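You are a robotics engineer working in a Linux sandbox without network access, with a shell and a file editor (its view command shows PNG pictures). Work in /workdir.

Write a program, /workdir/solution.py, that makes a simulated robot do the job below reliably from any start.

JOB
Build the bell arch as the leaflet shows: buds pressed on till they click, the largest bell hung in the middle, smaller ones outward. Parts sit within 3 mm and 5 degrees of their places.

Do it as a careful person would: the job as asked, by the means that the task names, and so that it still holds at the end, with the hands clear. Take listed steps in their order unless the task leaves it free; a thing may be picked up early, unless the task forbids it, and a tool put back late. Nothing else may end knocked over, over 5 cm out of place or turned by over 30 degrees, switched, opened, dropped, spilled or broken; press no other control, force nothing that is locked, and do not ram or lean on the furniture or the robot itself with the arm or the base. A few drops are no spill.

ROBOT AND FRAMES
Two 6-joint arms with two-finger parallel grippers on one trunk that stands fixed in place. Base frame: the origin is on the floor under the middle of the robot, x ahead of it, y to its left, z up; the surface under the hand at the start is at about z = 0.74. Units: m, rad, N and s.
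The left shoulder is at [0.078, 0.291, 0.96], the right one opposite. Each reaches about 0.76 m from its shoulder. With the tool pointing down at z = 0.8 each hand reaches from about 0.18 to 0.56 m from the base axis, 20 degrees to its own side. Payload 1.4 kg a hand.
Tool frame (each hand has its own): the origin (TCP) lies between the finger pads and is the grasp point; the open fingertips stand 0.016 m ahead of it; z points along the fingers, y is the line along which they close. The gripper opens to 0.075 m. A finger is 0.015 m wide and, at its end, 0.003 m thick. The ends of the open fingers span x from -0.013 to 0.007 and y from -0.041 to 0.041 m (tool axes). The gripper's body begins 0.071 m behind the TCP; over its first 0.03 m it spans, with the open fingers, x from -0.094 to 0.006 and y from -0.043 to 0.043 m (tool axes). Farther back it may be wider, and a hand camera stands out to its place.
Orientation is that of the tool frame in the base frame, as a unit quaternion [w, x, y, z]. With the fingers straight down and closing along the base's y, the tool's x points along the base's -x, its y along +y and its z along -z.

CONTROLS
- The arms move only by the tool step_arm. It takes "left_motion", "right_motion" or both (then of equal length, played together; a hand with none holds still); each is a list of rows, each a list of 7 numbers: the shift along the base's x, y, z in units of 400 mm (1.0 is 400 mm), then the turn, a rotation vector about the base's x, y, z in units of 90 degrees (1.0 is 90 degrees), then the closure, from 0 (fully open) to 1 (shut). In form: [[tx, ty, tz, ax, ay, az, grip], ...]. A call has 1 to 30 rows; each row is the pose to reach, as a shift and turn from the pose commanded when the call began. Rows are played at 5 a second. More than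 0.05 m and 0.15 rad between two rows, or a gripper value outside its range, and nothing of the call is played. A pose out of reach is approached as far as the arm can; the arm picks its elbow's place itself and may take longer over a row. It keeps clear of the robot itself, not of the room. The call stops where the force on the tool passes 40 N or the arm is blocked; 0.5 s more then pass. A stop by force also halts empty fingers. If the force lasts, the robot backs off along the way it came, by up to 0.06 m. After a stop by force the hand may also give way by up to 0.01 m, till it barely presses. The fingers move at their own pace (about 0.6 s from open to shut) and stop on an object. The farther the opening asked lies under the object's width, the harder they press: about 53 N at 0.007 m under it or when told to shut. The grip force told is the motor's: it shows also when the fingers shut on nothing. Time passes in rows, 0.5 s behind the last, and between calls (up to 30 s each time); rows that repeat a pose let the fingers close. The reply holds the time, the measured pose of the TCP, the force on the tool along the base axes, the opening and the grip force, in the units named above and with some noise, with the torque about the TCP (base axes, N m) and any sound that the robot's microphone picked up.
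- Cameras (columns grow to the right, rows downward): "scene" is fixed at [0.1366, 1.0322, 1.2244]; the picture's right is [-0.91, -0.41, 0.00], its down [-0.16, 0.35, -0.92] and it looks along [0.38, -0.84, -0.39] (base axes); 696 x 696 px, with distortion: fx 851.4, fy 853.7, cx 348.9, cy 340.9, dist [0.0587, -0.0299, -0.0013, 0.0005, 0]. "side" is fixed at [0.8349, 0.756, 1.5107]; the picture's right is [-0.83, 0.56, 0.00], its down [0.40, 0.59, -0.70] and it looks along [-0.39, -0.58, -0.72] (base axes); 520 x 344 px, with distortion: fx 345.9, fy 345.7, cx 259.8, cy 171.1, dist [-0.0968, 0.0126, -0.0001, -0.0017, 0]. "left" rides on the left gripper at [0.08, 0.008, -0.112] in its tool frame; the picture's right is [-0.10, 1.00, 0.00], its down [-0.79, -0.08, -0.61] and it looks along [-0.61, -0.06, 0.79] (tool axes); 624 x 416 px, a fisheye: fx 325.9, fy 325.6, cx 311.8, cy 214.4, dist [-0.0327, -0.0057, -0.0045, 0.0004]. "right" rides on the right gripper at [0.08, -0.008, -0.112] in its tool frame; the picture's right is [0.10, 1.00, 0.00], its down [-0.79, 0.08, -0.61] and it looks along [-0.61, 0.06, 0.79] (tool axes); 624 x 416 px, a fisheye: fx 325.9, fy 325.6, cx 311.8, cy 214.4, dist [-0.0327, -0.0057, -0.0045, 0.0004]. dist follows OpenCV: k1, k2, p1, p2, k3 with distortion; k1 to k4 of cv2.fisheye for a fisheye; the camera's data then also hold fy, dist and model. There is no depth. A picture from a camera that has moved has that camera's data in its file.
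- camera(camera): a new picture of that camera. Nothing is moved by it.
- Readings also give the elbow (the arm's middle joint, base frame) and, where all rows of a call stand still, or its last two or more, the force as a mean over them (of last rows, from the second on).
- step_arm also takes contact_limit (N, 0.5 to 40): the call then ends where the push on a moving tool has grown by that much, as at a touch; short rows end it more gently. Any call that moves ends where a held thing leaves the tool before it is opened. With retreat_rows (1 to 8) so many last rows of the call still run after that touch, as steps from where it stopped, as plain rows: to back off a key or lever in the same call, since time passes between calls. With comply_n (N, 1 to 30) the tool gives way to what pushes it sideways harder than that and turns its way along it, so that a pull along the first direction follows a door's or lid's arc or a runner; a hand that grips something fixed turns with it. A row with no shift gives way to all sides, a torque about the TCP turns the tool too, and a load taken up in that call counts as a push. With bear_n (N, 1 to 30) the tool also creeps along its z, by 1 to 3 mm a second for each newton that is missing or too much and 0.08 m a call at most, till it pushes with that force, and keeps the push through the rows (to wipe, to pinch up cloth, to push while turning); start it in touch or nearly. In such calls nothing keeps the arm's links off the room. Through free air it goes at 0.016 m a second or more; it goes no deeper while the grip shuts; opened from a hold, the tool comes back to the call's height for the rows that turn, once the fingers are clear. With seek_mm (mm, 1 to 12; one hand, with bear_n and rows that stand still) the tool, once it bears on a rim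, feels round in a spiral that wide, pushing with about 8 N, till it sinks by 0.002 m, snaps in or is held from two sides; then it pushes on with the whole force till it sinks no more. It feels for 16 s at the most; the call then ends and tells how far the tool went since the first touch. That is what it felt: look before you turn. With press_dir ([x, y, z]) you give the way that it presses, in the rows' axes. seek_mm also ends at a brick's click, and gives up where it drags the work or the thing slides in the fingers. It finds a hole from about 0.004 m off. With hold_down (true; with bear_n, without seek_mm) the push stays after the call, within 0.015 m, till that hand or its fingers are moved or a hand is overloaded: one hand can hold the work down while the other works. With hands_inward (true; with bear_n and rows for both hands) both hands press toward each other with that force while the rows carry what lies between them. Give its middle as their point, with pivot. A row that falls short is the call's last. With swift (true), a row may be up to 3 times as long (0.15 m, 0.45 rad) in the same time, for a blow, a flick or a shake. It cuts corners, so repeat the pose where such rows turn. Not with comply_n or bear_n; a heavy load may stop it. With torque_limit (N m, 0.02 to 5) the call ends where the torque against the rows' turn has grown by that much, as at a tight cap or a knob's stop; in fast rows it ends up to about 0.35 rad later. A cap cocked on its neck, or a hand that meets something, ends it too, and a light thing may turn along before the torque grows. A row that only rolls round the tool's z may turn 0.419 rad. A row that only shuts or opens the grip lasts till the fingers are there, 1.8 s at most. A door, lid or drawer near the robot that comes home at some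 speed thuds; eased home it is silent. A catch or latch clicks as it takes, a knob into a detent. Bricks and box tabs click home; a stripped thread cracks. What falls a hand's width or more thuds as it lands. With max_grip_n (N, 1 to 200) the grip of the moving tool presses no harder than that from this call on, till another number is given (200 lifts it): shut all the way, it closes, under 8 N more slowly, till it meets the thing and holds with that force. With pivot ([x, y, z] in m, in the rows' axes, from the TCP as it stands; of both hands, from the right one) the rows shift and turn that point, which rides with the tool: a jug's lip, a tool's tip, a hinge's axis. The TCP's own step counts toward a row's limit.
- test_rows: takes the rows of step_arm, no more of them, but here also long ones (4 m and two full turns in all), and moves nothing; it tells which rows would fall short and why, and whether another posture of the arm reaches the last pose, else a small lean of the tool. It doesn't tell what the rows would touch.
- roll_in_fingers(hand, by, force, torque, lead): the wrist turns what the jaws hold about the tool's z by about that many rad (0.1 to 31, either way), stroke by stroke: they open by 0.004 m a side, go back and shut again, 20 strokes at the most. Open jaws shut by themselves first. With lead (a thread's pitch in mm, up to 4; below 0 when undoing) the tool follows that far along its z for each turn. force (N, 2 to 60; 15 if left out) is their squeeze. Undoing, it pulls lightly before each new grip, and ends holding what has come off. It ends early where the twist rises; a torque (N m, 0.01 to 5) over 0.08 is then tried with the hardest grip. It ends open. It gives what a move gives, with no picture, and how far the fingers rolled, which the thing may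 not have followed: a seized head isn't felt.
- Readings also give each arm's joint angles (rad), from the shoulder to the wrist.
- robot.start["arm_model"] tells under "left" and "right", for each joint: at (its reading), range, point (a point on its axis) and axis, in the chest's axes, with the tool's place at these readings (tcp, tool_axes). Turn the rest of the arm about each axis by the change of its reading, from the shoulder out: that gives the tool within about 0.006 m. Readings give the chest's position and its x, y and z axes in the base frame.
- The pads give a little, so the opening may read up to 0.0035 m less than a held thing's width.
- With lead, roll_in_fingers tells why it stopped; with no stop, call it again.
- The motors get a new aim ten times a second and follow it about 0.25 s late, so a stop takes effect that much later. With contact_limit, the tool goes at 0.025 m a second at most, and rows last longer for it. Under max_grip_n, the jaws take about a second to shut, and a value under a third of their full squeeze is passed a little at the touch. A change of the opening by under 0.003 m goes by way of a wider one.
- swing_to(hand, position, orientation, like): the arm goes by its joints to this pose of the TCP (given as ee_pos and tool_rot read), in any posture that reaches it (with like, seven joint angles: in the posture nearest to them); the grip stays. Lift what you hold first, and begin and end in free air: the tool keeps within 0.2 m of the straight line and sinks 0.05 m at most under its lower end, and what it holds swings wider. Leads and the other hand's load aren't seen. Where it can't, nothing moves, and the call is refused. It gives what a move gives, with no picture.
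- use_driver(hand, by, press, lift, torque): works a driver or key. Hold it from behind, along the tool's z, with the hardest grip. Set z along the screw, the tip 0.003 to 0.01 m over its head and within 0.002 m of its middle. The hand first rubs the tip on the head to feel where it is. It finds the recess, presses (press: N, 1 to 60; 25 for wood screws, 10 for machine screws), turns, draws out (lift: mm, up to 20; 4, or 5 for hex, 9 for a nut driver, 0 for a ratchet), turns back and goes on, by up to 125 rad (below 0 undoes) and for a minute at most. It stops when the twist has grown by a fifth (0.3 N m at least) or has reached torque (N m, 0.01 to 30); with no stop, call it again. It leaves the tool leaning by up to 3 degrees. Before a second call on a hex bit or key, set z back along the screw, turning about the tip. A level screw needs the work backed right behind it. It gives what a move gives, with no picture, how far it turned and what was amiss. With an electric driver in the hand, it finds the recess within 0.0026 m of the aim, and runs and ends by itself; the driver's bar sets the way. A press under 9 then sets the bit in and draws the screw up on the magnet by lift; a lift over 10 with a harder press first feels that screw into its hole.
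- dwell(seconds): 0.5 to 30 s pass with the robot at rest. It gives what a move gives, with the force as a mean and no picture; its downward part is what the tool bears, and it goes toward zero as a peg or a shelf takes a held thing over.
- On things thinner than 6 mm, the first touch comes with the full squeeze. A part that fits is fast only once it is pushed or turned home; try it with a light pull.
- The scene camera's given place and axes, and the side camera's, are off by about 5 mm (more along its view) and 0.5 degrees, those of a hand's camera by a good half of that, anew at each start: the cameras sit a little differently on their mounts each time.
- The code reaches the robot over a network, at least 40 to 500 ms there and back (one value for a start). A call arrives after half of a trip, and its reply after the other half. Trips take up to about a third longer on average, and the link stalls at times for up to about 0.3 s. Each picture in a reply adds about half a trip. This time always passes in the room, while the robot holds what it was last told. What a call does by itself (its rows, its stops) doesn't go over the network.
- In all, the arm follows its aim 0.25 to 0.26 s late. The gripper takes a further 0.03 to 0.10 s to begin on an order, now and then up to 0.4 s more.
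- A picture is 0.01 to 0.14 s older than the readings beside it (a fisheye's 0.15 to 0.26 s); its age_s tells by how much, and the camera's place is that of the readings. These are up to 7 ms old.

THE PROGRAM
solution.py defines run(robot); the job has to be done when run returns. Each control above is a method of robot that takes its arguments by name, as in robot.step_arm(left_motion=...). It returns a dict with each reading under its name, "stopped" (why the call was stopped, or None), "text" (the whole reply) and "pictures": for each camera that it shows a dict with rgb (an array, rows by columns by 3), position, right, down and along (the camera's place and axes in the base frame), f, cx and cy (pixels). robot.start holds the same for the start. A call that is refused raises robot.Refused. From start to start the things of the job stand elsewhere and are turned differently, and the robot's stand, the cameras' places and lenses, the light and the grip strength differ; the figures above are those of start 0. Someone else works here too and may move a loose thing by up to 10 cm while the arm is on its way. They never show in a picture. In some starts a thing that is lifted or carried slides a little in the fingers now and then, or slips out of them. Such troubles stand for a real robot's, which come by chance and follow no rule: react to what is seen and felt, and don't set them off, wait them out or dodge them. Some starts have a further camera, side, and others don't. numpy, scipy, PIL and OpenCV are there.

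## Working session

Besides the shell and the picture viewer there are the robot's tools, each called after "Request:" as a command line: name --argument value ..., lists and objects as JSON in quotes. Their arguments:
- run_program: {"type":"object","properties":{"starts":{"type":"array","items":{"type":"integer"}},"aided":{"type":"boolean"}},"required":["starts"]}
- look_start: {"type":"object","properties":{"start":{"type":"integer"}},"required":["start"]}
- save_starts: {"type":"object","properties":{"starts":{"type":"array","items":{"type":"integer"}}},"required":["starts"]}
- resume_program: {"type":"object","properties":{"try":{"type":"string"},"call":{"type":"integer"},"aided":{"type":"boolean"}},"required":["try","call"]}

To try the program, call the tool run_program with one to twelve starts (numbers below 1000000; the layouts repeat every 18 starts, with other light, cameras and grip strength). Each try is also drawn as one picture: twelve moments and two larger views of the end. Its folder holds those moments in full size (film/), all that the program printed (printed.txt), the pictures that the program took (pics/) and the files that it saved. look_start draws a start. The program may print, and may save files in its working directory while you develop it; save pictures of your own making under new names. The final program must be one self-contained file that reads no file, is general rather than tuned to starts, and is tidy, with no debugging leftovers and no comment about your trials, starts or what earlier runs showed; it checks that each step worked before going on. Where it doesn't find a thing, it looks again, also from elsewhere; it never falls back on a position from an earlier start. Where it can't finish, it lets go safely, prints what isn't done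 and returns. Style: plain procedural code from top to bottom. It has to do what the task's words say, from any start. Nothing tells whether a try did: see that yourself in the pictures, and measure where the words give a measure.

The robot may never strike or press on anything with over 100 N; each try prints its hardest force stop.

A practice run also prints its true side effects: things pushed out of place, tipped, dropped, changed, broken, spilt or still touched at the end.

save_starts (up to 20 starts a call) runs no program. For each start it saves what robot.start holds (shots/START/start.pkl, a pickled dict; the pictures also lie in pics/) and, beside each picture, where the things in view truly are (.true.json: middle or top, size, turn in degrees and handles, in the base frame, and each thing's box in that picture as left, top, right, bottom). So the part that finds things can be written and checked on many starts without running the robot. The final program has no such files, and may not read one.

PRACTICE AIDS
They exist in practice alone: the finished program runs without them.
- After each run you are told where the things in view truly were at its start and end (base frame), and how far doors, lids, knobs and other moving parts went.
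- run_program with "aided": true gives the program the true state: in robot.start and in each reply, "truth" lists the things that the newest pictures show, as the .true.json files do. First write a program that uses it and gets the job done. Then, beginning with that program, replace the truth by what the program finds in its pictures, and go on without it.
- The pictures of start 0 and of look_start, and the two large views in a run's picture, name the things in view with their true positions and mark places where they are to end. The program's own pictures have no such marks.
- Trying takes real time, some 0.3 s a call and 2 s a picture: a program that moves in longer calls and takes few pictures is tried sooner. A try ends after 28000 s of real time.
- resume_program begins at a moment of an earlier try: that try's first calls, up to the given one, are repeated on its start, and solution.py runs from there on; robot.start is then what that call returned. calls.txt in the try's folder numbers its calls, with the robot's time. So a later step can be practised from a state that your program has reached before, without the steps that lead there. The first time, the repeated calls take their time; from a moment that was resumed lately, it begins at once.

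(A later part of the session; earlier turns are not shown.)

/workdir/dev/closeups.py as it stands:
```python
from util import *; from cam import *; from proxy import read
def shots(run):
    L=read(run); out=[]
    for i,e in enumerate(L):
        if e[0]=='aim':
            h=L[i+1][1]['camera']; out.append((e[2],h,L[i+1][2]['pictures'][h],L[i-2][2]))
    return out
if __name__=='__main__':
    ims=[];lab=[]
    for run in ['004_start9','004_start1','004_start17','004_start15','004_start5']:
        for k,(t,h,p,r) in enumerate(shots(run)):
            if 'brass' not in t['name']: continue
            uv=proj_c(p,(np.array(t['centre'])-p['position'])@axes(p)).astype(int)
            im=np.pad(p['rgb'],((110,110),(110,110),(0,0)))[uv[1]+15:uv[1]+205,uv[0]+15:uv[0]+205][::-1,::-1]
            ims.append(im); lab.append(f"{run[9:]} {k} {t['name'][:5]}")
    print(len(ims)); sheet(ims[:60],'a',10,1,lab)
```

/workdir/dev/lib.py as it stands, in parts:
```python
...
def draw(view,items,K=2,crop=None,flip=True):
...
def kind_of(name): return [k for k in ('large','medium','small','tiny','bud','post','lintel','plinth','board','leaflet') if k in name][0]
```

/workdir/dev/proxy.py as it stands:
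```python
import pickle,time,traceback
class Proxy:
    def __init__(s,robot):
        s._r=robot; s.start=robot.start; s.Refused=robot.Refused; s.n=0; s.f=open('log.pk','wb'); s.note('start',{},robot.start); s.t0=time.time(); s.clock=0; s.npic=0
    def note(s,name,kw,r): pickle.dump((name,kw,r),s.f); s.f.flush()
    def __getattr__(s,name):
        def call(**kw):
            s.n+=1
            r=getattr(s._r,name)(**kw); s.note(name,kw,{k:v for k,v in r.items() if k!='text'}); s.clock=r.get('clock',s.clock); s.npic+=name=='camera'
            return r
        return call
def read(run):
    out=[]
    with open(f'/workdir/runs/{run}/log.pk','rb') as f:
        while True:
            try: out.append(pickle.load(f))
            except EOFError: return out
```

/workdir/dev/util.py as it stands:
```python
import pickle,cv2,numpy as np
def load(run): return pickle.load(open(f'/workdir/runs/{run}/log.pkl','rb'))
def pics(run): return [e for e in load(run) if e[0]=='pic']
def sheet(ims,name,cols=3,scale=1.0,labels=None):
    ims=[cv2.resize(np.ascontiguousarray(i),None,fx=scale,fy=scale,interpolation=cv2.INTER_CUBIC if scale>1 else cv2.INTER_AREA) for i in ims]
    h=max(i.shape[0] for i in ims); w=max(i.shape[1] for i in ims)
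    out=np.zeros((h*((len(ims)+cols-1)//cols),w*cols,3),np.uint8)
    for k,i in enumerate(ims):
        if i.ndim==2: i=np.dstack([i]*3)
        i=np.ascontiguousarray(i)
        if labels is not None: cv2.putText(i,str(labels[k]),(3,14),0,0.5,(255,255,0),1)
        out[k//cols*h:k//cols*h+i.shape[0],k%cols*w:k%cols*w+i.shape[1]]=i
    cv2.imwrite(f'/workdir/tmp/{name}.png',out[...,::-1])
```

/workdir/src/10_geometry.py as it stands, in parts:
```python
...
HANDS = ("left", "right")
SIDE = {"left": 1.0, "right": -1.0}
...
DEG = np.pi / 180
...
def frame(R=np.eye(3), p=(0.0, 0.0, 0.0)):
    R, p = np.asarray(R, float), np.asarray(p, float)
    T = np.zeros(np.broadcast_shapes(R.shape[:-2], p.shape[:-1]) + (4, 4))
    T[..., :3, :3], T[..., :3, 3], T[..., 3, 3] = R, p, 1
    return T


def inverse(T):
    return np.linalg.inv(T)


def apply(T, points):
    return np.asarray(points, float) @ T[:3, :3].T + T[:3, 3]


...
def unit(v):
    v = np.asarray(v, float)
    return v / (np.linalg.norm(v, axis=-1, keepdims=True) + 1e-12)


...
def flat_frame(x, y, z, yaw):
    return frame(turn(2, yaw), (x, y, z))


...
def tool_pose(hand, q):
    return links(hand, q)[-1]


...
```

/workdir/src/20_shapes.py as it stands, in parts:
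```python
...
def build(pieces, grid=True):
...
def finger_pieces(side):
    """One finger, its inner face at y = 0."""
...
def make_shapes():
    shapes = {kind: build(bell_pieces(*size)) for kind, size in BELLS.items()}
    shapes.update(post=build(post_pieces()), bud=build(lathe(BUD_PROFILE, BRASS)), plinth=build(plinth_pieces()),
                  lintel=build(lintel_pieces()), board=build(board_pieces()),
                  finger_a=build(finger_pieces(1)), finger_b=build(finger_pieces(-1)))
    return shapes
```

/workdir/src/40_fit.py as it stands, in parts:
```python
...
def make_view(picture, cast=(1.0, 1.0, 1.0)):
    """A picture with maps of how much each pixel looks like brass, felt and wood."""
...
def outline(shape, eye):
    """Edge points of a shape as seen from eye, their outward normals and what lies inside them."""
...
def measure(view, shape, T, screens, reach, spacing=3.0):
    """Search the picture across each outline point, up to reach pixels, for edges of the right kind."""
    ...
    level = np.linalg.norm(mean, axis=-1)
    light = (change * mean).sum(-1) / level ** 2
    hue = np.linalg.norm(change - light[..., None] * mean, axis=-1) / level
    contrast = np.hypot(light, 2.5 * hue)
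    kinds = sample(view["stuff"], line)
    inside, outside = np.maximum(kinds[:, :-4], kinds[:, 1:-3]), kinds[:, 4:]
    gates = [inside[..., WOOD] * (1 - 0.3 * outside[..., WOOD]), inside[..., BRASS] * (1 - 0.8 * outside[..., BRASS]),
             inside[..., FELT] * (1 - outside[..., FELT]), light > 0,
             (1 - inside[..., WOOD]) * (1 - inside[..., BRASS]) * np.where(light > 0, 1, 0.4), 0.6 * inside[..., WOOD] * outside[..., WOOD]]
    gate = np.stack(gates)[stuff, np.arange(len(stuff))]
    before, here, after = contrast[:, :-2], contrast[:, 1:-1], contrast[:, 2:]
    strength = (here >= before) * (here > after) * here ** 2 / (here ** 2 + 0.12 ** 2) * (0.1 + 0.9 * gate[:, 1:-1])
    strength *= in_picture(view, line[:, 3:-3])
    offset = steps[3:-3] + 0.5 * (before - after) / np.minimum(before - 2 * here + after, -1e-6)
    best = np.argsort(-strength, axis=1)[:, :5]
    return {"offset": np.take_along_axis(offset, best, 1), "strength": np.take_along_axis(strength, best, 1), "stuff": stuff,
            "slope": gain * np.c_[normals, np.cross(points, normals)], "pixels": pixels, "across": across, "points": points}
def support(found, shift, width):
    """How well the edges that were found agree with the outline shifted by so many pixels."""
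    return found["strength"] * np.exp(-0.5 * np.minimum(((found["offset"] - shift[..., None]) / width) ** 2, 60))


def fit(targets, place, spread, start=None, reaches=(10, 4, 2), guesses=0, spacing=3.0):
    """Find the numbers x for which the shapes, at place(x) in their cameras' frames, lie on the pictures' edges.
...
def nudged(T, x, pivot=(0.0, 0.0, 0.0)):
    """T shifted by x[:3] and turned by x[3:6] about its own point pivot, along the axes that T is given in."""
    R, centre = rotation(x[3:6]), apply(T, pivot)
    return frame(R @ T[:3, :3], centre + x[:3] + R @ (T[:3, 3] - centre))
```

View /workdir/tmp/a.png

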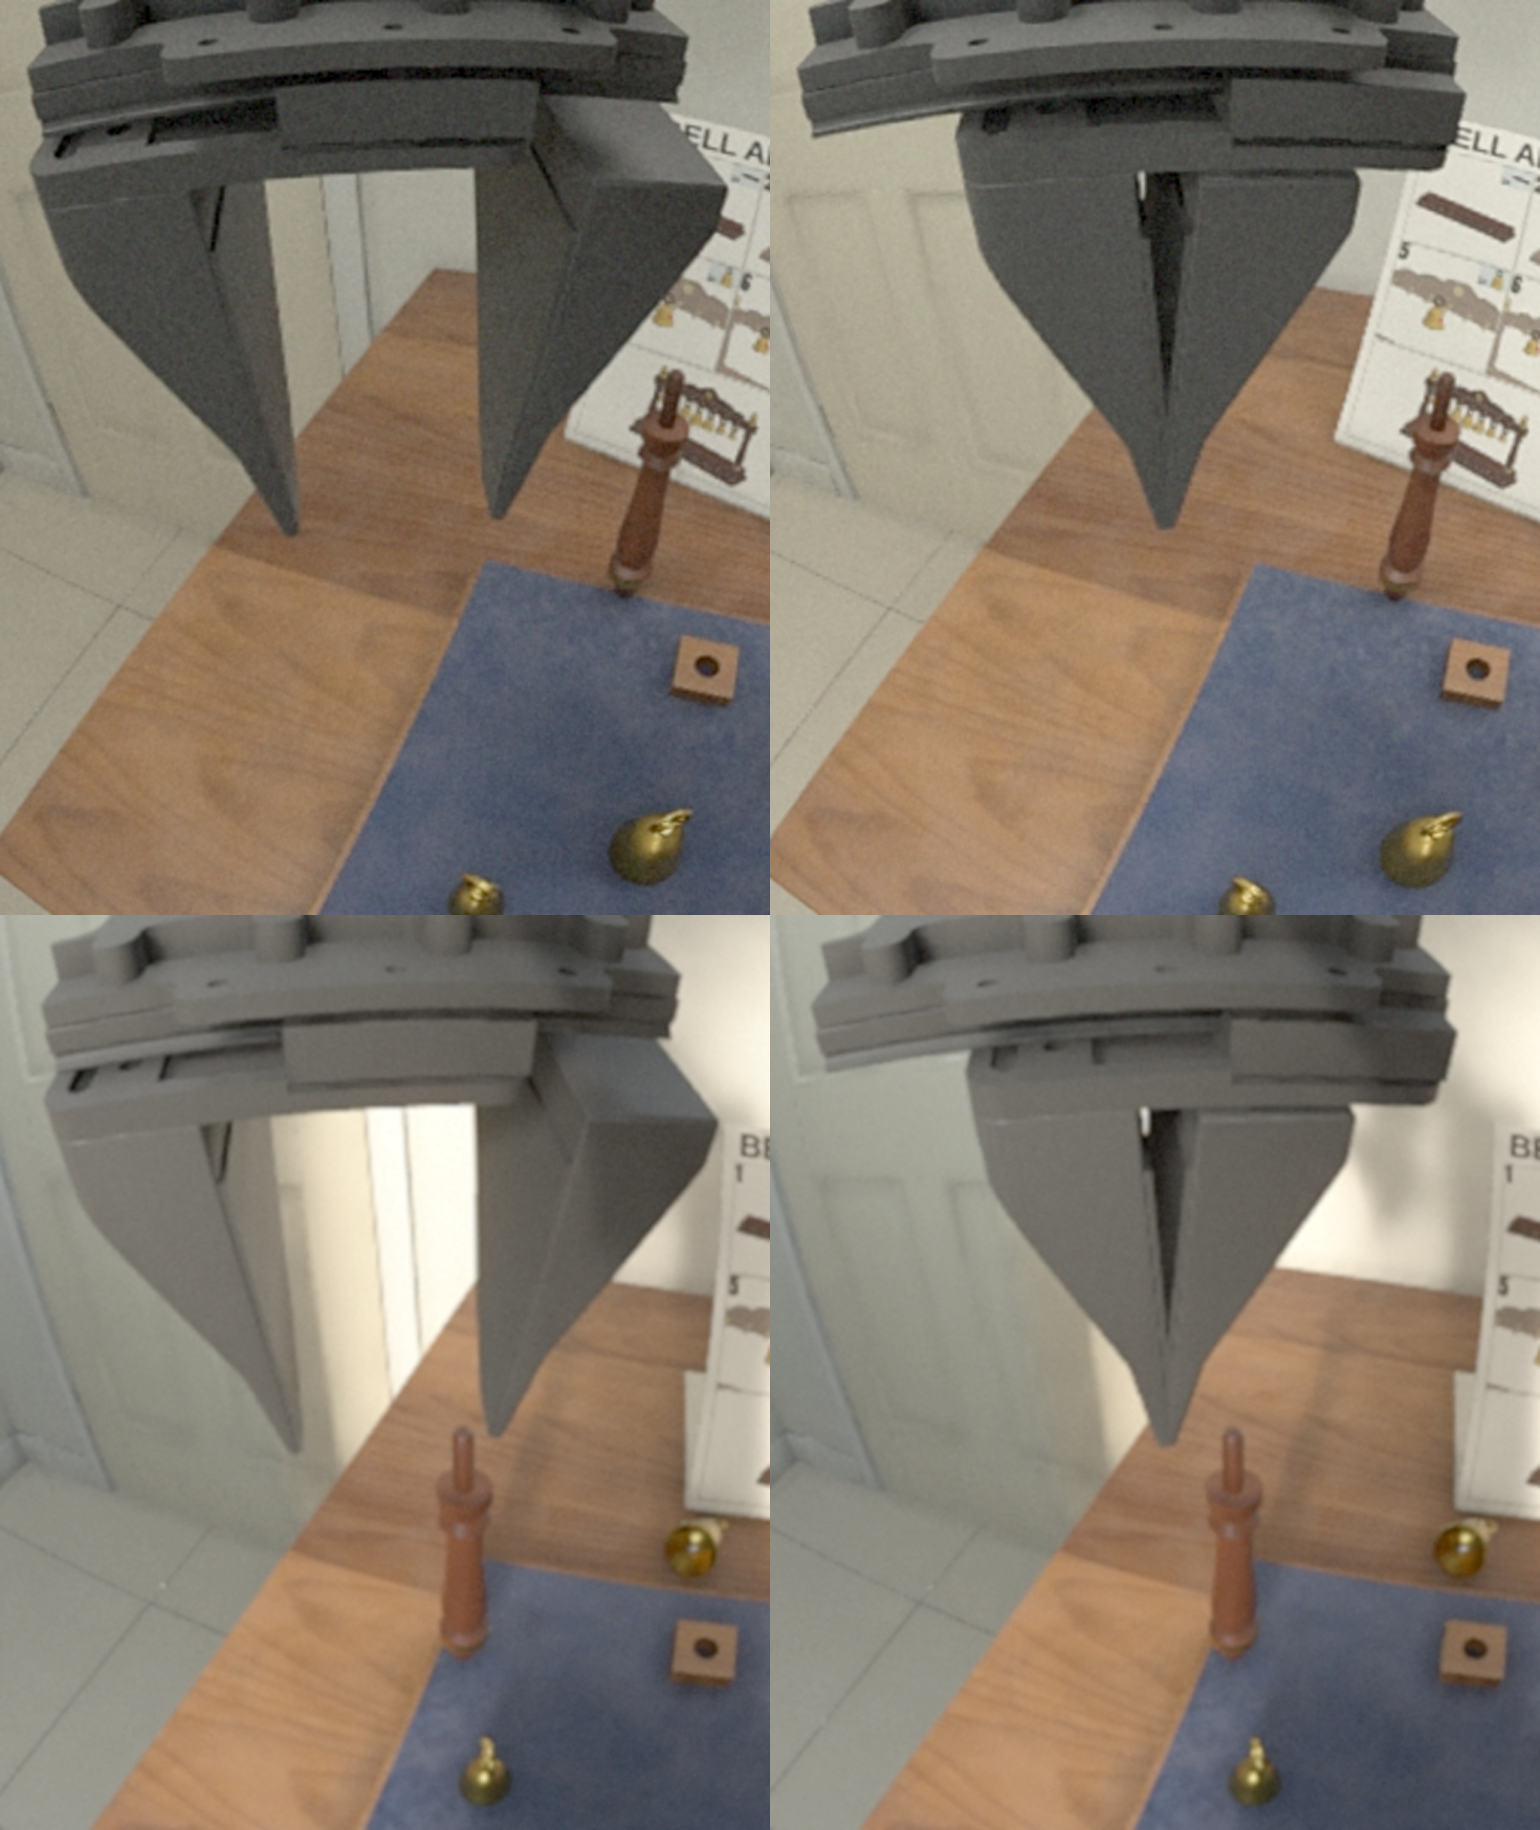

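```bash
cd /workdir/dev; cat > shapefit.py <<'EOF'
from lib import *
from scipy.spatial import cKDTree
def shape_step(groups,maker,theta,prior,theta0,reach=3,width=0.8,skip=(),h=0.15):
    """groups: list of dict(targets=[(view,key,screens)],place,spread,x). maker(theta,grid)->dict key->shape. One Gauss-Newton step on theta with poses eliminated."""
    S=maker(theta,True); D=[maker(theta+h*e*np.minimum(prior,1),False) for e in np.eye(len(theta))]
    H=np.diag(1/prior**2); g=(theta0-theta)/prior**2; ms=[]
    for G in groups:
        r=fit([(v,S[k],sc) for v,k,sc in G['targets']],G['place'],G['spread'],G['x'],reaches=(reach+2,reach)); G['x']=x=r['x']; G['match']=r['match']; ms.append(r['match'])
        sp=np.array(G['spread']); poses=np.array(G['place'](x)); moves=np.array([G['place'](x+s) for s in np.diag(sp*1e-3)])@inverse(poses)
        tw=np.concatenate([moves[...,:3,3],moves[...,[2,0,1],[1,2,0]]],-1)*1e3
        A=[];B=[];R=[];W=[]
        for i,(v,k,sc) in enumerate(G['targets']):
            m=measure(v,S[k],poses[i],sc,reach)
            if m is None: continue
            w=support(m,np.zeros(len(m['pixels'])),width); tot=w.sum(1); aim=(w*m['offset']).sum(1)/(tot+1e-30); W.append(tot/(tot+0.15)*~np.isin(m['stuff'],skip)); R.append(aim); A.append(m['slope']@tw[:,i].T)
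            back=inverse(poses[i]); P=apply(back,m['points']); Ng=m['slope'][:,:3]@back[:3,:3].T; N=unit(Ng); cols=[]
            for j,d in enumerate(D):
                p2,n2,_=outline(d[k],back[:3,3]); dist,idx=cKDTree(np.c_[p2,n2*0.002]).query(np.c_[P,N*0.002])
                cols.append(((p2[idx]-P)*Ng).sum(1)*(dist<0.0012)/(h*min(prior[j],1)))
            B.append(np.array(cols).T)
        if not A: continue
        A,B,R,W=np.vstack(A),np.vstack(B),np.concatenate(R),np.concatenate(W)
        AA=A.T@(W[:,None]*A)+np.eye(len(x)); AB=A.T@(W[:,None]*B)
        H+=B.T@(W[:,None]*B)-AB.T@np.linalg.solve(AA,AB); g+=B.T@(W*R)-AB.T@np.linalg.solve(AA,A.T@(W*R)-x/sp)
    return theta+np.linalg.solve(H,g),np.mean(ms),np.sqrt(np.diag(np.linalg.inv(H)))
EOF
cat > t3.py <<'EOF'
from shapefit import *
import lib
def tool(r,h):
    w,x,y,z=r[h+'_tool_rot']; return frame(Rotation.from_quat([x,y,z,w]).as_matrix(),r[h+'_ee_pos'])
def rd(r,hand):
    q=r[hand+'_joint angles']; s=SIDE[hand]
    return np.array([-s*q[0],q[1],q[3],q[4],s*(q[5]-np.pi/2),s*q[6]])
def grey(p):
    g=p['rgb'][360:400,260:360].reshape(-1,3).mean(0); return g/g.mean()
groups=[]
def add(h,prs):
    vs=[make_view(p,grey(p)) for p,r in prs]
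    for v in vs: v['usable'][:]=False; v['usable'][3:350,100:520]=True
    M=inverse(tool_pose(h,rd(prs[0][1],h)))@vs[0]['T']; ws=[r[h+'_gripper_width'] for p,r in prs]
    print(h,M[:3,3]*1000,end=' ') if len(groups)<6 else 0
    def place(x):
        C=inverse(nudged(M,x)); return [C@frame(p=(0,s*w/2,0)) for w in ws for s in (1,-1)]
    tg=[(v,k,[]) for v in vs for k in ('finger_a','finger_b')]
    groups.append(dict(targets=tg,place=place,spread=[.002]*3+[.006]*3,x=None))
for run in ['004_start9','004_start1','004_start17','004_start15','004_start5']:
    L=read(run)
    for h in HANDS:
        prs=[(L[0][2]['pictures'][h],L[0][2])]
        for e in L:
            if e[0] in('step_arm','swing_to'): last=e[2]
            if e[0]=='camera' and e[1]['camera']==h and len(prs)<3: prs.append((e[2]['pictures'][h],last))
        add(h,prs)
    del L
for n in range(18):
    if n in (9,1,17,15,5): continue
    s=pickle.load(open(f'../shots/{n}/start.pkl','rb'))
    for h in HANDS: add(h,[(s['pictures'][h],s)])
def maker(t,grid):
    lib.FINGER_OUTER=[(6,0,t[0]),(6,t[1],t[0]),(6,t[2],t[3]),(6,t[4],t[5]),(6,t[6],-50)]
    lib.FINGER_INNER=[(6,0,t[0]),(t[7],0,t[0]),(t[8],0,3),(t[9],0,-10),(t[10],0,-25),(t[11],0,-38),(t[12],0,-48)]
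    return {'finger_a':build(finger_pieces(1),grid),'finger_b':build(finger_pieces(-1),grid)}
t0=np.array([15.5,2,8,-8,24,-40,26,-3,-13,-27,-46,-65,-85.]); prior=np.array([.5,1,2,3,3,3,3,3,5,8,8,8,10.]); t=t0.copy()
S=maker(t,True)
for G in groups: G['x']=fit([(v,S[k],sc) for v,k,sc in G['targets']],G['place'],G['spread'],reaches=(16,10),guesses=300)['x']
for reach,width in [(12,5),(10,4),(8,3),(6,2),(4,1.5),(3,1),(3,.8),(3,.8)]:
    t,m,sd=shape_step(groups,maker,t,prior,t0,reach,width); print(m,t)
print(sd); X=np.array([G['x'] for G in groups]); print(X.mean(0)*1000,X.std(0)*1000,np.array([G['match'] for G in groups]))
S=maker(t,True)
ims=[]
for G,i in [(groups[0],0),(groups[0],2),(groups[3],4),(groups[15],0)]:
    P=G['place'](G['x']); ims.append(draw(G['targets'][i][0],[(S['finger_a'],P[i],[]),(S['finger_b'],P[i+1],[])],3)[100:800,400:1400])
sheet(ims,'a',2)
EOF
time python t3.py
```

```text
left [  78.9     7.91 -110.12] right [  80.61   -7.69 -110.06] left [  79.5     8.68 -110.39] right [  80.28   -7.97 -110.25] left [  80.49    6.54 -110.1 ] right [  79.75   -7.71 -109.79] 0.14980246284584686 [ 14.14   1.82   7.    -8.76  22.75 -43.91  24.04  -2.93 -14.41 -21.57 -38.15 -68.58 -86.38]
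0.20932137232394943 [ 15.65   1.94   7.03  -8.64  21.95 -43.92  23.7   -3.92 -16.33 -23.86 -35.37 -75.14 -88.48]
0.25041139299775544 [ 17.67   2.26   7.36  -8.4   21.7  -42.93  23.95  -5.1  -18.27 -25.71 -35.43 -85.82 -85.  ]
0.269444425422699 [ 18.89   2.52   7.51  -7.9   21.98 -42.83  24.2   -5.54 -19.01 -26.59 -35.57 -93.31 -85.  ]
0.2762274972964419 [ 19.38   2.62   7.54  -7.5   22.15 -42.72  24.33  -5.53 -19.2  -26.89 -35.66 -94.7  -85.  ]
0.27660843679871155 [ 19.25   2.64   7.54  -7.64  22.13 -42.81  24.33  -5.44 -19.02 -26.81 -35.61 -88.98 -85.  ]
0.27735100462998213 [ 18.84   2.65   7.53  -8.04  21.95 -42.78  24.31  -5.38 -18.71 -26.6  -35.39 -82.17 -85.  ]
0.278096918380958 [ 18.46   2.64   7.53  -8.41  21.91 -43.01  24.23  -5.34 -18.43 -26.38 -35.14 -78.13 -85.  ]
[ 0.16  0.04  0.06  0.24  0.21  0.55  0.09  0.21  0.18  0.16  0.24  1.71 10.  ]
[-0.61  0.46  1.89 -1.79  1.4  -0.22] [3.15 1.74 3.1  4.2  3.27 3.2 ] [0.28 0.18 0.29 0.2  0.34 0.16 0.35 0.18 0.38 0.18 0.28 0.22 0.3  0.31 0.25 0.18 0.26 0.27 0.41 0.31 0.43 0.23 0.27 0.27 0.35 0.46 0.2  0.27 0.38 0.15 0.21 0.26 0.37
 0.24 0.3  0.28]
real	0m16.393s
user	0m15.320s
sys	0m0.863s
```

View /workdir/tmp/a.png

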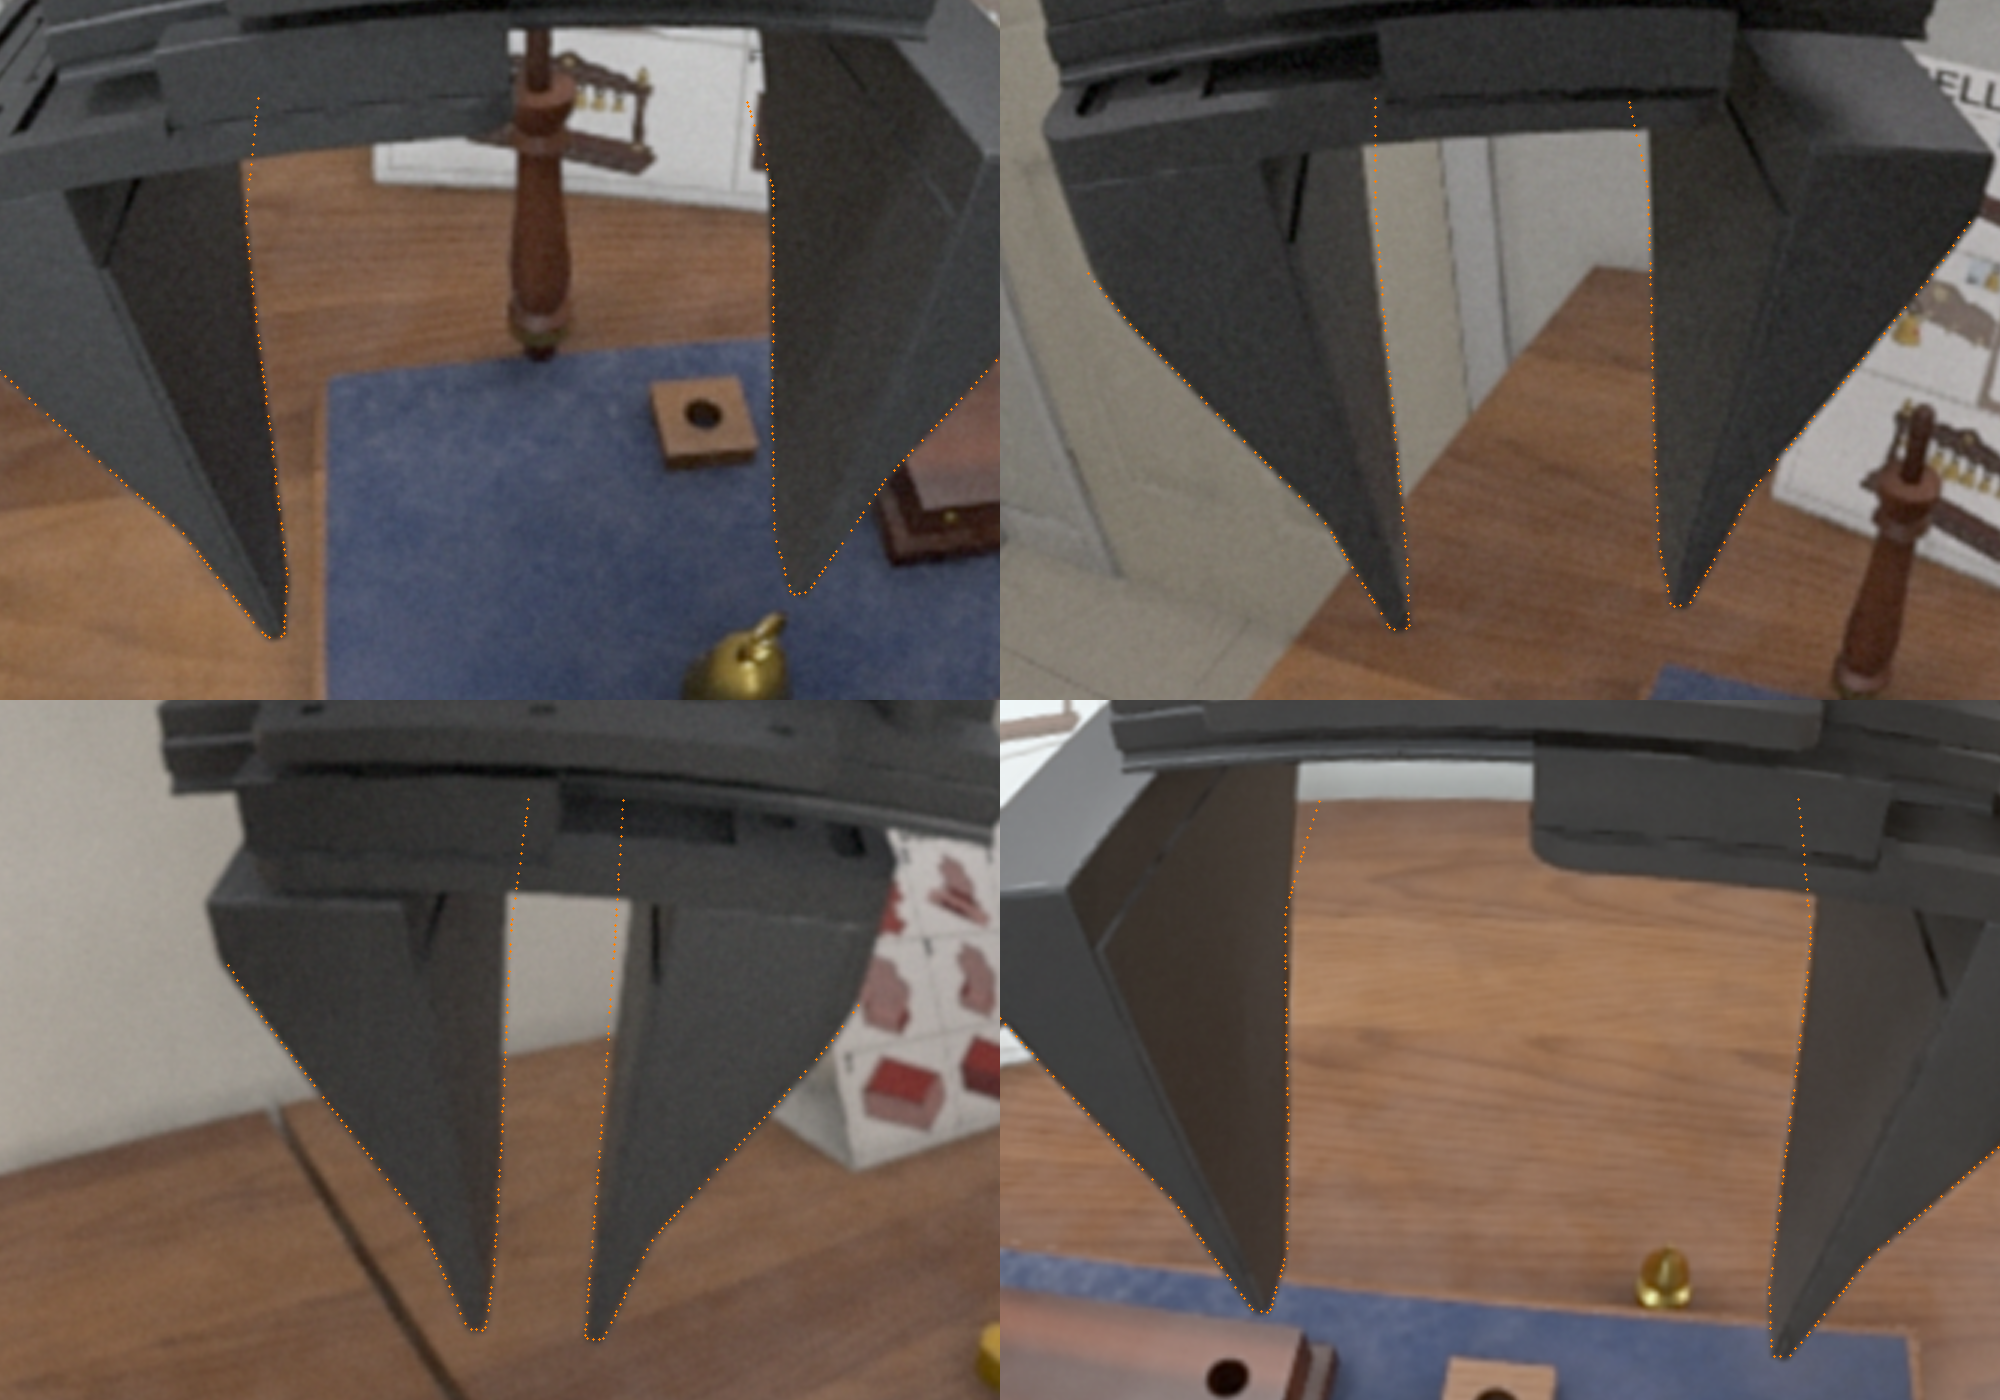

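```bash
cd /workdir; python - <<'EOF'
import re
s=open('src/40_fit.py').read()
s=s.replace("(1 - inside[..., WOOD]) * (1 - inside[..., BRASS]) * np.where(light > 0, 1, 0.4), 0.6","(1 - kinds[:, :-4, BRASS]) * np.where(light > 0, 1, 0.5), 0.6")
open('src/40_fit.py','w').write(s)
s=open('dev/t3.py').read()
a=s.index('def maker'); b=s.index('S=maker(t,True)\nfor G')
s=s[:a]+'''def maker(t,grid):
    lib.FINGER_OUTER=[(t[0],0,16),(t[0],t[1],16),(t[0],t[2],t[3]),(t[0],t[4],-38)]
    lib.FINGER_INNER=[(t[0],0,16),(t[5],0,16),(t[6],0,6),(t[7],t[8],-10),(t[9],t[10],-28)]
    return {'finger_a':build(finger_pieces(1),grid),'finger_b':build(finger_pieces(-1),grid)}
t0=np.array([6,2.5,7.5,-9,20,-5,-14,-27,0,-45,1.]); prior=np.array([1,1,2,3,3,3,3,5,1,8,2.]); t=t0.copy()
'''+s[b:]
s=s.replace("[(12,5),(10,4),(8,3),(6,2),(4,1.5),(3,1),(3,.8),(3,.8)]","[(8,3),(6,2),(4,1.5)]+[(3,.8)]*14").replace("[.002]*3+[.006]*3","[.003]*3+[.006]*3").replace("print(m,t)","print(m,t) if reach>3 else 0").replace("print(sd);","print(m,t,sd);")
s+="\nprint(X[:10]*1000); G=groups[0]; print(fit([(v,S[k],sc) for v,k,sc in G['targets']],G['place'],G['spread'],G['x'],reaches=(3,))['doubt']*1000)"
open('dev/t3.py','w').write(s)
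EOF
cd dev; python t3.py
```

```text
left [  78.9     7.91 -110.12] right [  80.61   -7.69 -110.06] left [  79.5     8.68 -110.39] right [  80.28   -7.97 -110.25] left [  80.49    6.54 -110.1 ] right [  79.75   -7.71 -109.79] 0.7074187174946561 [  6.53   2.48   7.6  -10.64  18.92  -4.74 -14.3  -28.98   0.83 -46.84   2.19]
0.8259838286259878 [  6.46   2.57   7.61 -11.06  18.78  -4.69 -14.18 -29.04   0.91 -41.95   1.74]
0.8273001502601485 [  6.43   2.61   7.6  -11.04  18.8   -4.65 -14.07 -28.89   0.87 -41.99   1.65]
0.8273924898245988 [  6.4    2.63   7.55 -10.93  18.82  -4.54 -14.   -28.89   0.87 -41.15   1.84] [0.44 0.04 0.05 0.17 0.06 0.49 0.46 0.63 0.09 6.05 1.66]
[-0.11  0.42 -0.68 -1.46 -0.07 -0.77] [3.13 1.74 2.98 2.86 2.34 2.76] [0.89 0.82 0.78 0.78 0.87 0.81 0.87 0.83 0.91 0.86 0.66 0.61 0.75 0.82 0.86 0.94 0.8  0.85 0.92 0.85 0.88 0.79 0.8  0.86 0.85 0.85 0.77 0.84 0.8  0.95 0.86 0.8  0.74
 0.78 0.84 0.93]
[[-0.88 -0.53  5.35 -3.77  1.81 -4.11]
 [ 1.13 -3.34 -4.73 -4.47  1.62 -1.16]
 [-0.04 -1.38  1.73 -5.94  3.78 -6.38]
 [-0.57  1.22 -1.5   2.47 -0.05  2.19]
 [-2.29 -0.34 -0.6  -4.25  1.96 -0.09]
 [-1.95  1.82 -2.64  0.   -4.33  2.27]
 [ 2.32  1.97 -0.22 -1.16  3.73 -5.13]
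 [-0.79  0.3  -0.99 -1.61 -5.58  3.02]
 [ 5.1   4.7  -1.29 -9.63 -1.44 -4.91]
 [ 1.16  1.83 -3.16 -3.98  0.65 -1.14]]
[0.2  0.23 0.21 1.08 2.04 1.6 ]
```

View /workdir/tmp/a.png

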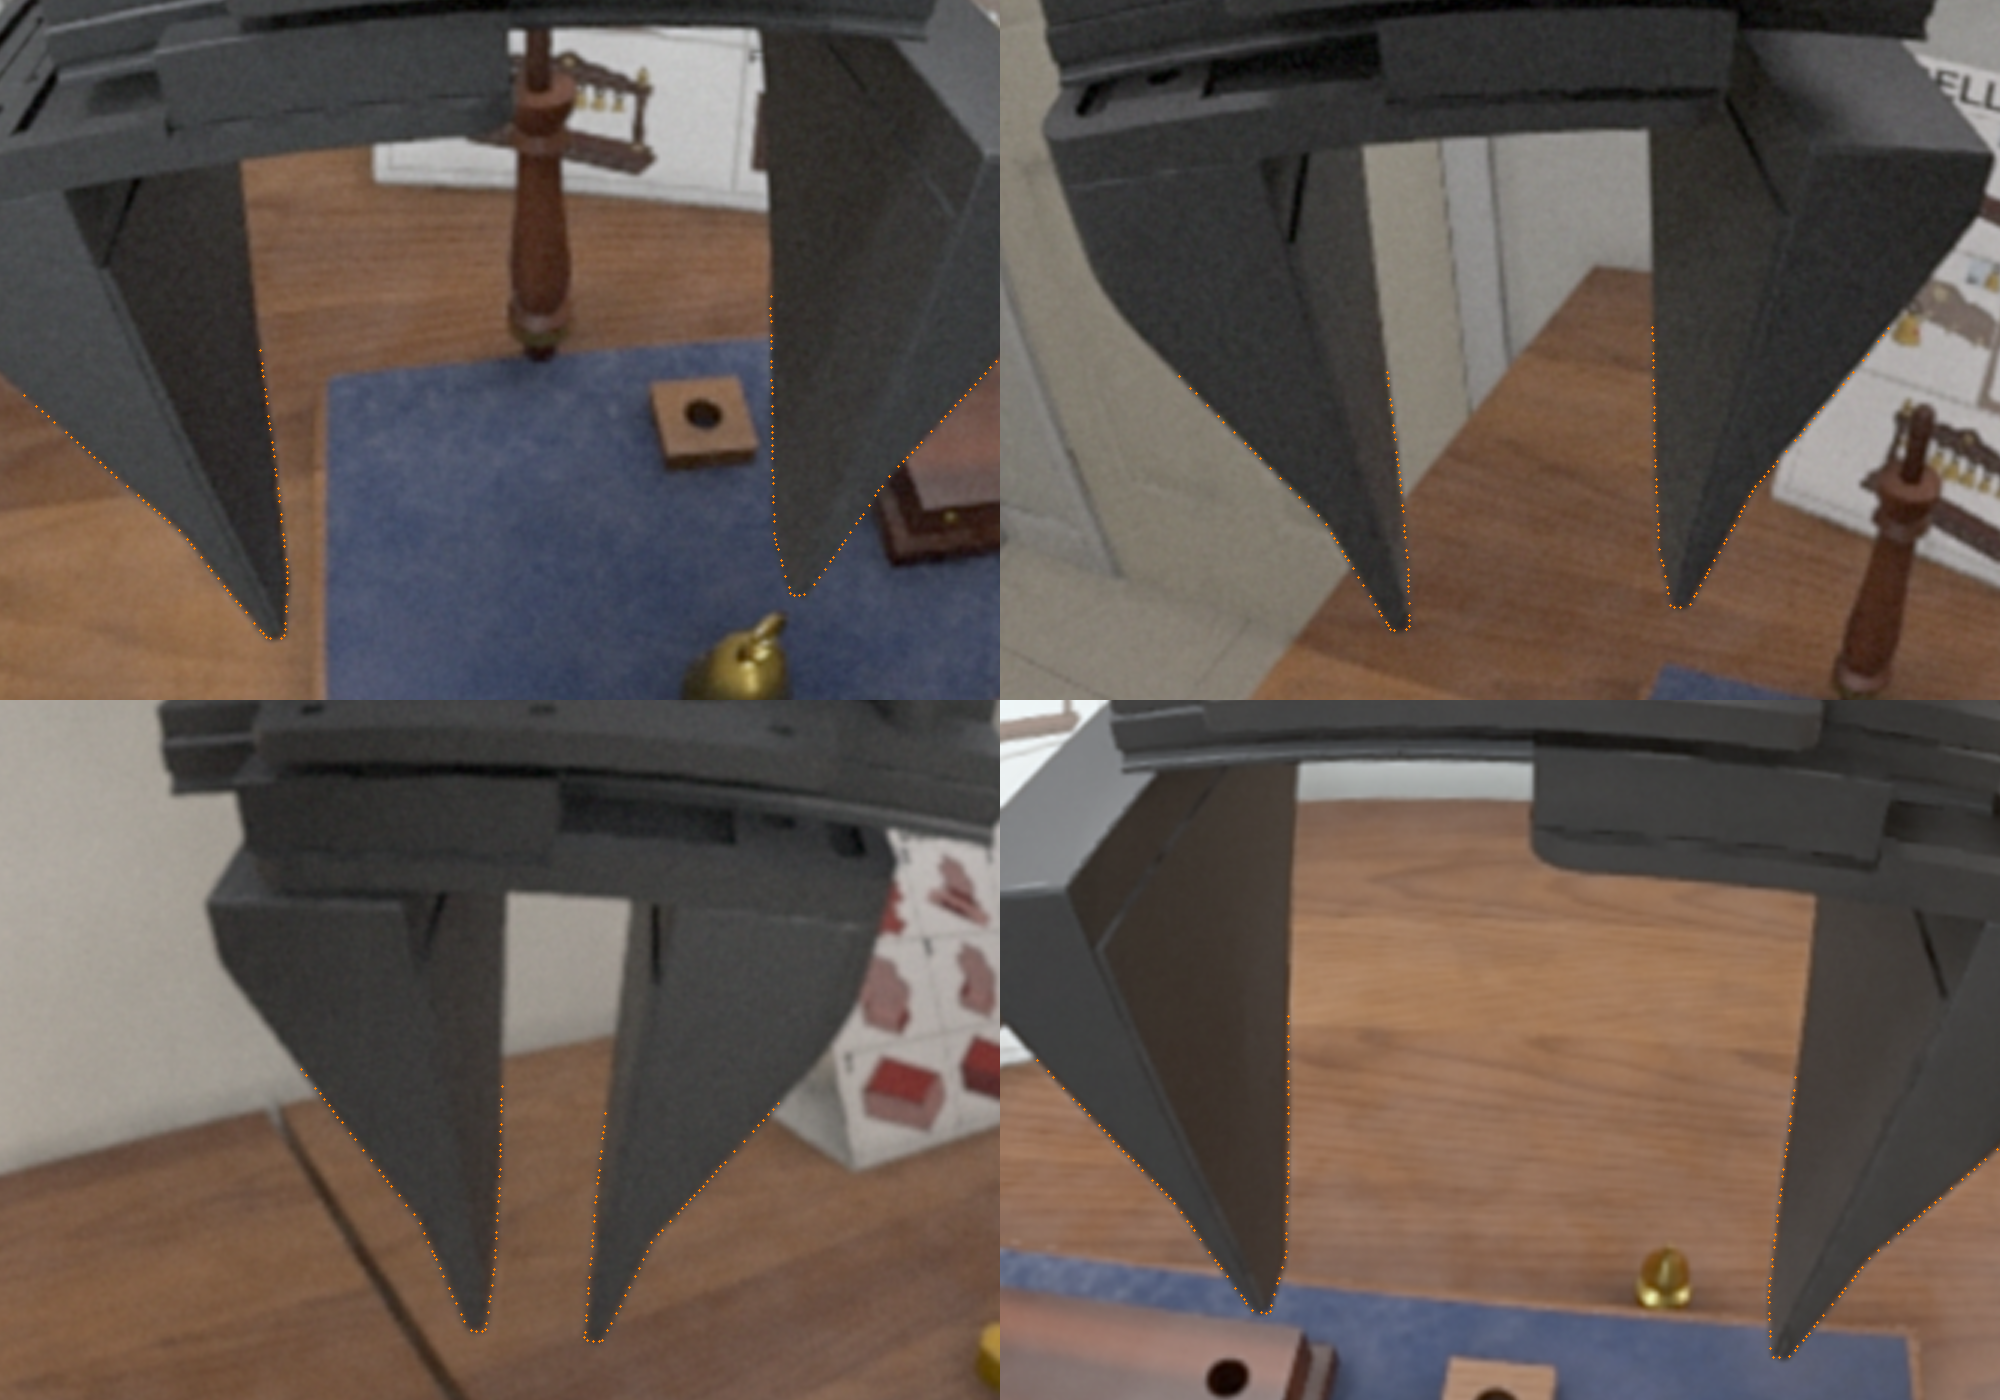

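```bash
cd /workdir; python - <<'EOF'
s=open('src/15_sizes.py').read()
a=s.index('FINGER_OUTER')
s=s[:a]+'''FINGER_OUTER = [(6.4, 0, 16), (6.4, 2.63, 16), (6.4, 7.55, -10.9), (6.4, 18.8, -38)]
FINGER_INNER = [(6.4, 0, 16), (-4.5, 0, 16), (-14, 0, 6), (-28.9, 0.87, -10), (-44, 1.8, -28)]
'''
open('src/15_sizes.py','w').write(s)
EOF
cd dev; cat > t4.py <<'EOF'
from shapefit import *
import lib
from closeups import shots
SH=make_shapes()
def grey(p):
    g=p['rgb'][360:400,260:360].reshape(-1,3).mean(0); return g/g.mean()
data=[]
for run in ['004_start9','004_start1','004_start17','004_start15','004_start5']:
    for k,(t,h,p,r) in enumerate(shots(run)):
        kind=kind_of(t['name'])
        if kind in('plinth','lintel') or t['tilt']>1: continue
        v=make_view(p,grey(p)); Tw=flat_frame(*t['centre'][:2],t['foot_top_z'][0],(t['yaw']+90)*DEG); Ci=inverse(v['T'])
        c=(0,0,t['size'][2]/2)
        place=lambda x:[Ci@nudged(Tw,x,c)]
        res=fit([(v,SH[kind],[])],place,[.008,.008,.008,.04,.04,.1],reaches=(30,12,5,3,2),guesses=600)
        data.append((kind,p,place(res['x'])[0],res['match']))
pickle.dump(data,open('../tmp/close.pkl','wb'))
ims=[];lab=[]
for kind,p,T,m in sorted(data,key=lambda d:-abs(d[2][:3,2]@unit(d[2][:3,3]))):
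    if kind!='post': ims.append(draw(make_view(p),[(SH[kind],T,[])],3,380)); lab.append(f"{kind} {m:.2f}")
sheet(ims[-20:],'a',5,1,lab[-20:]); print(len(ims))
EOF
python t4.py
```

```text
26
```

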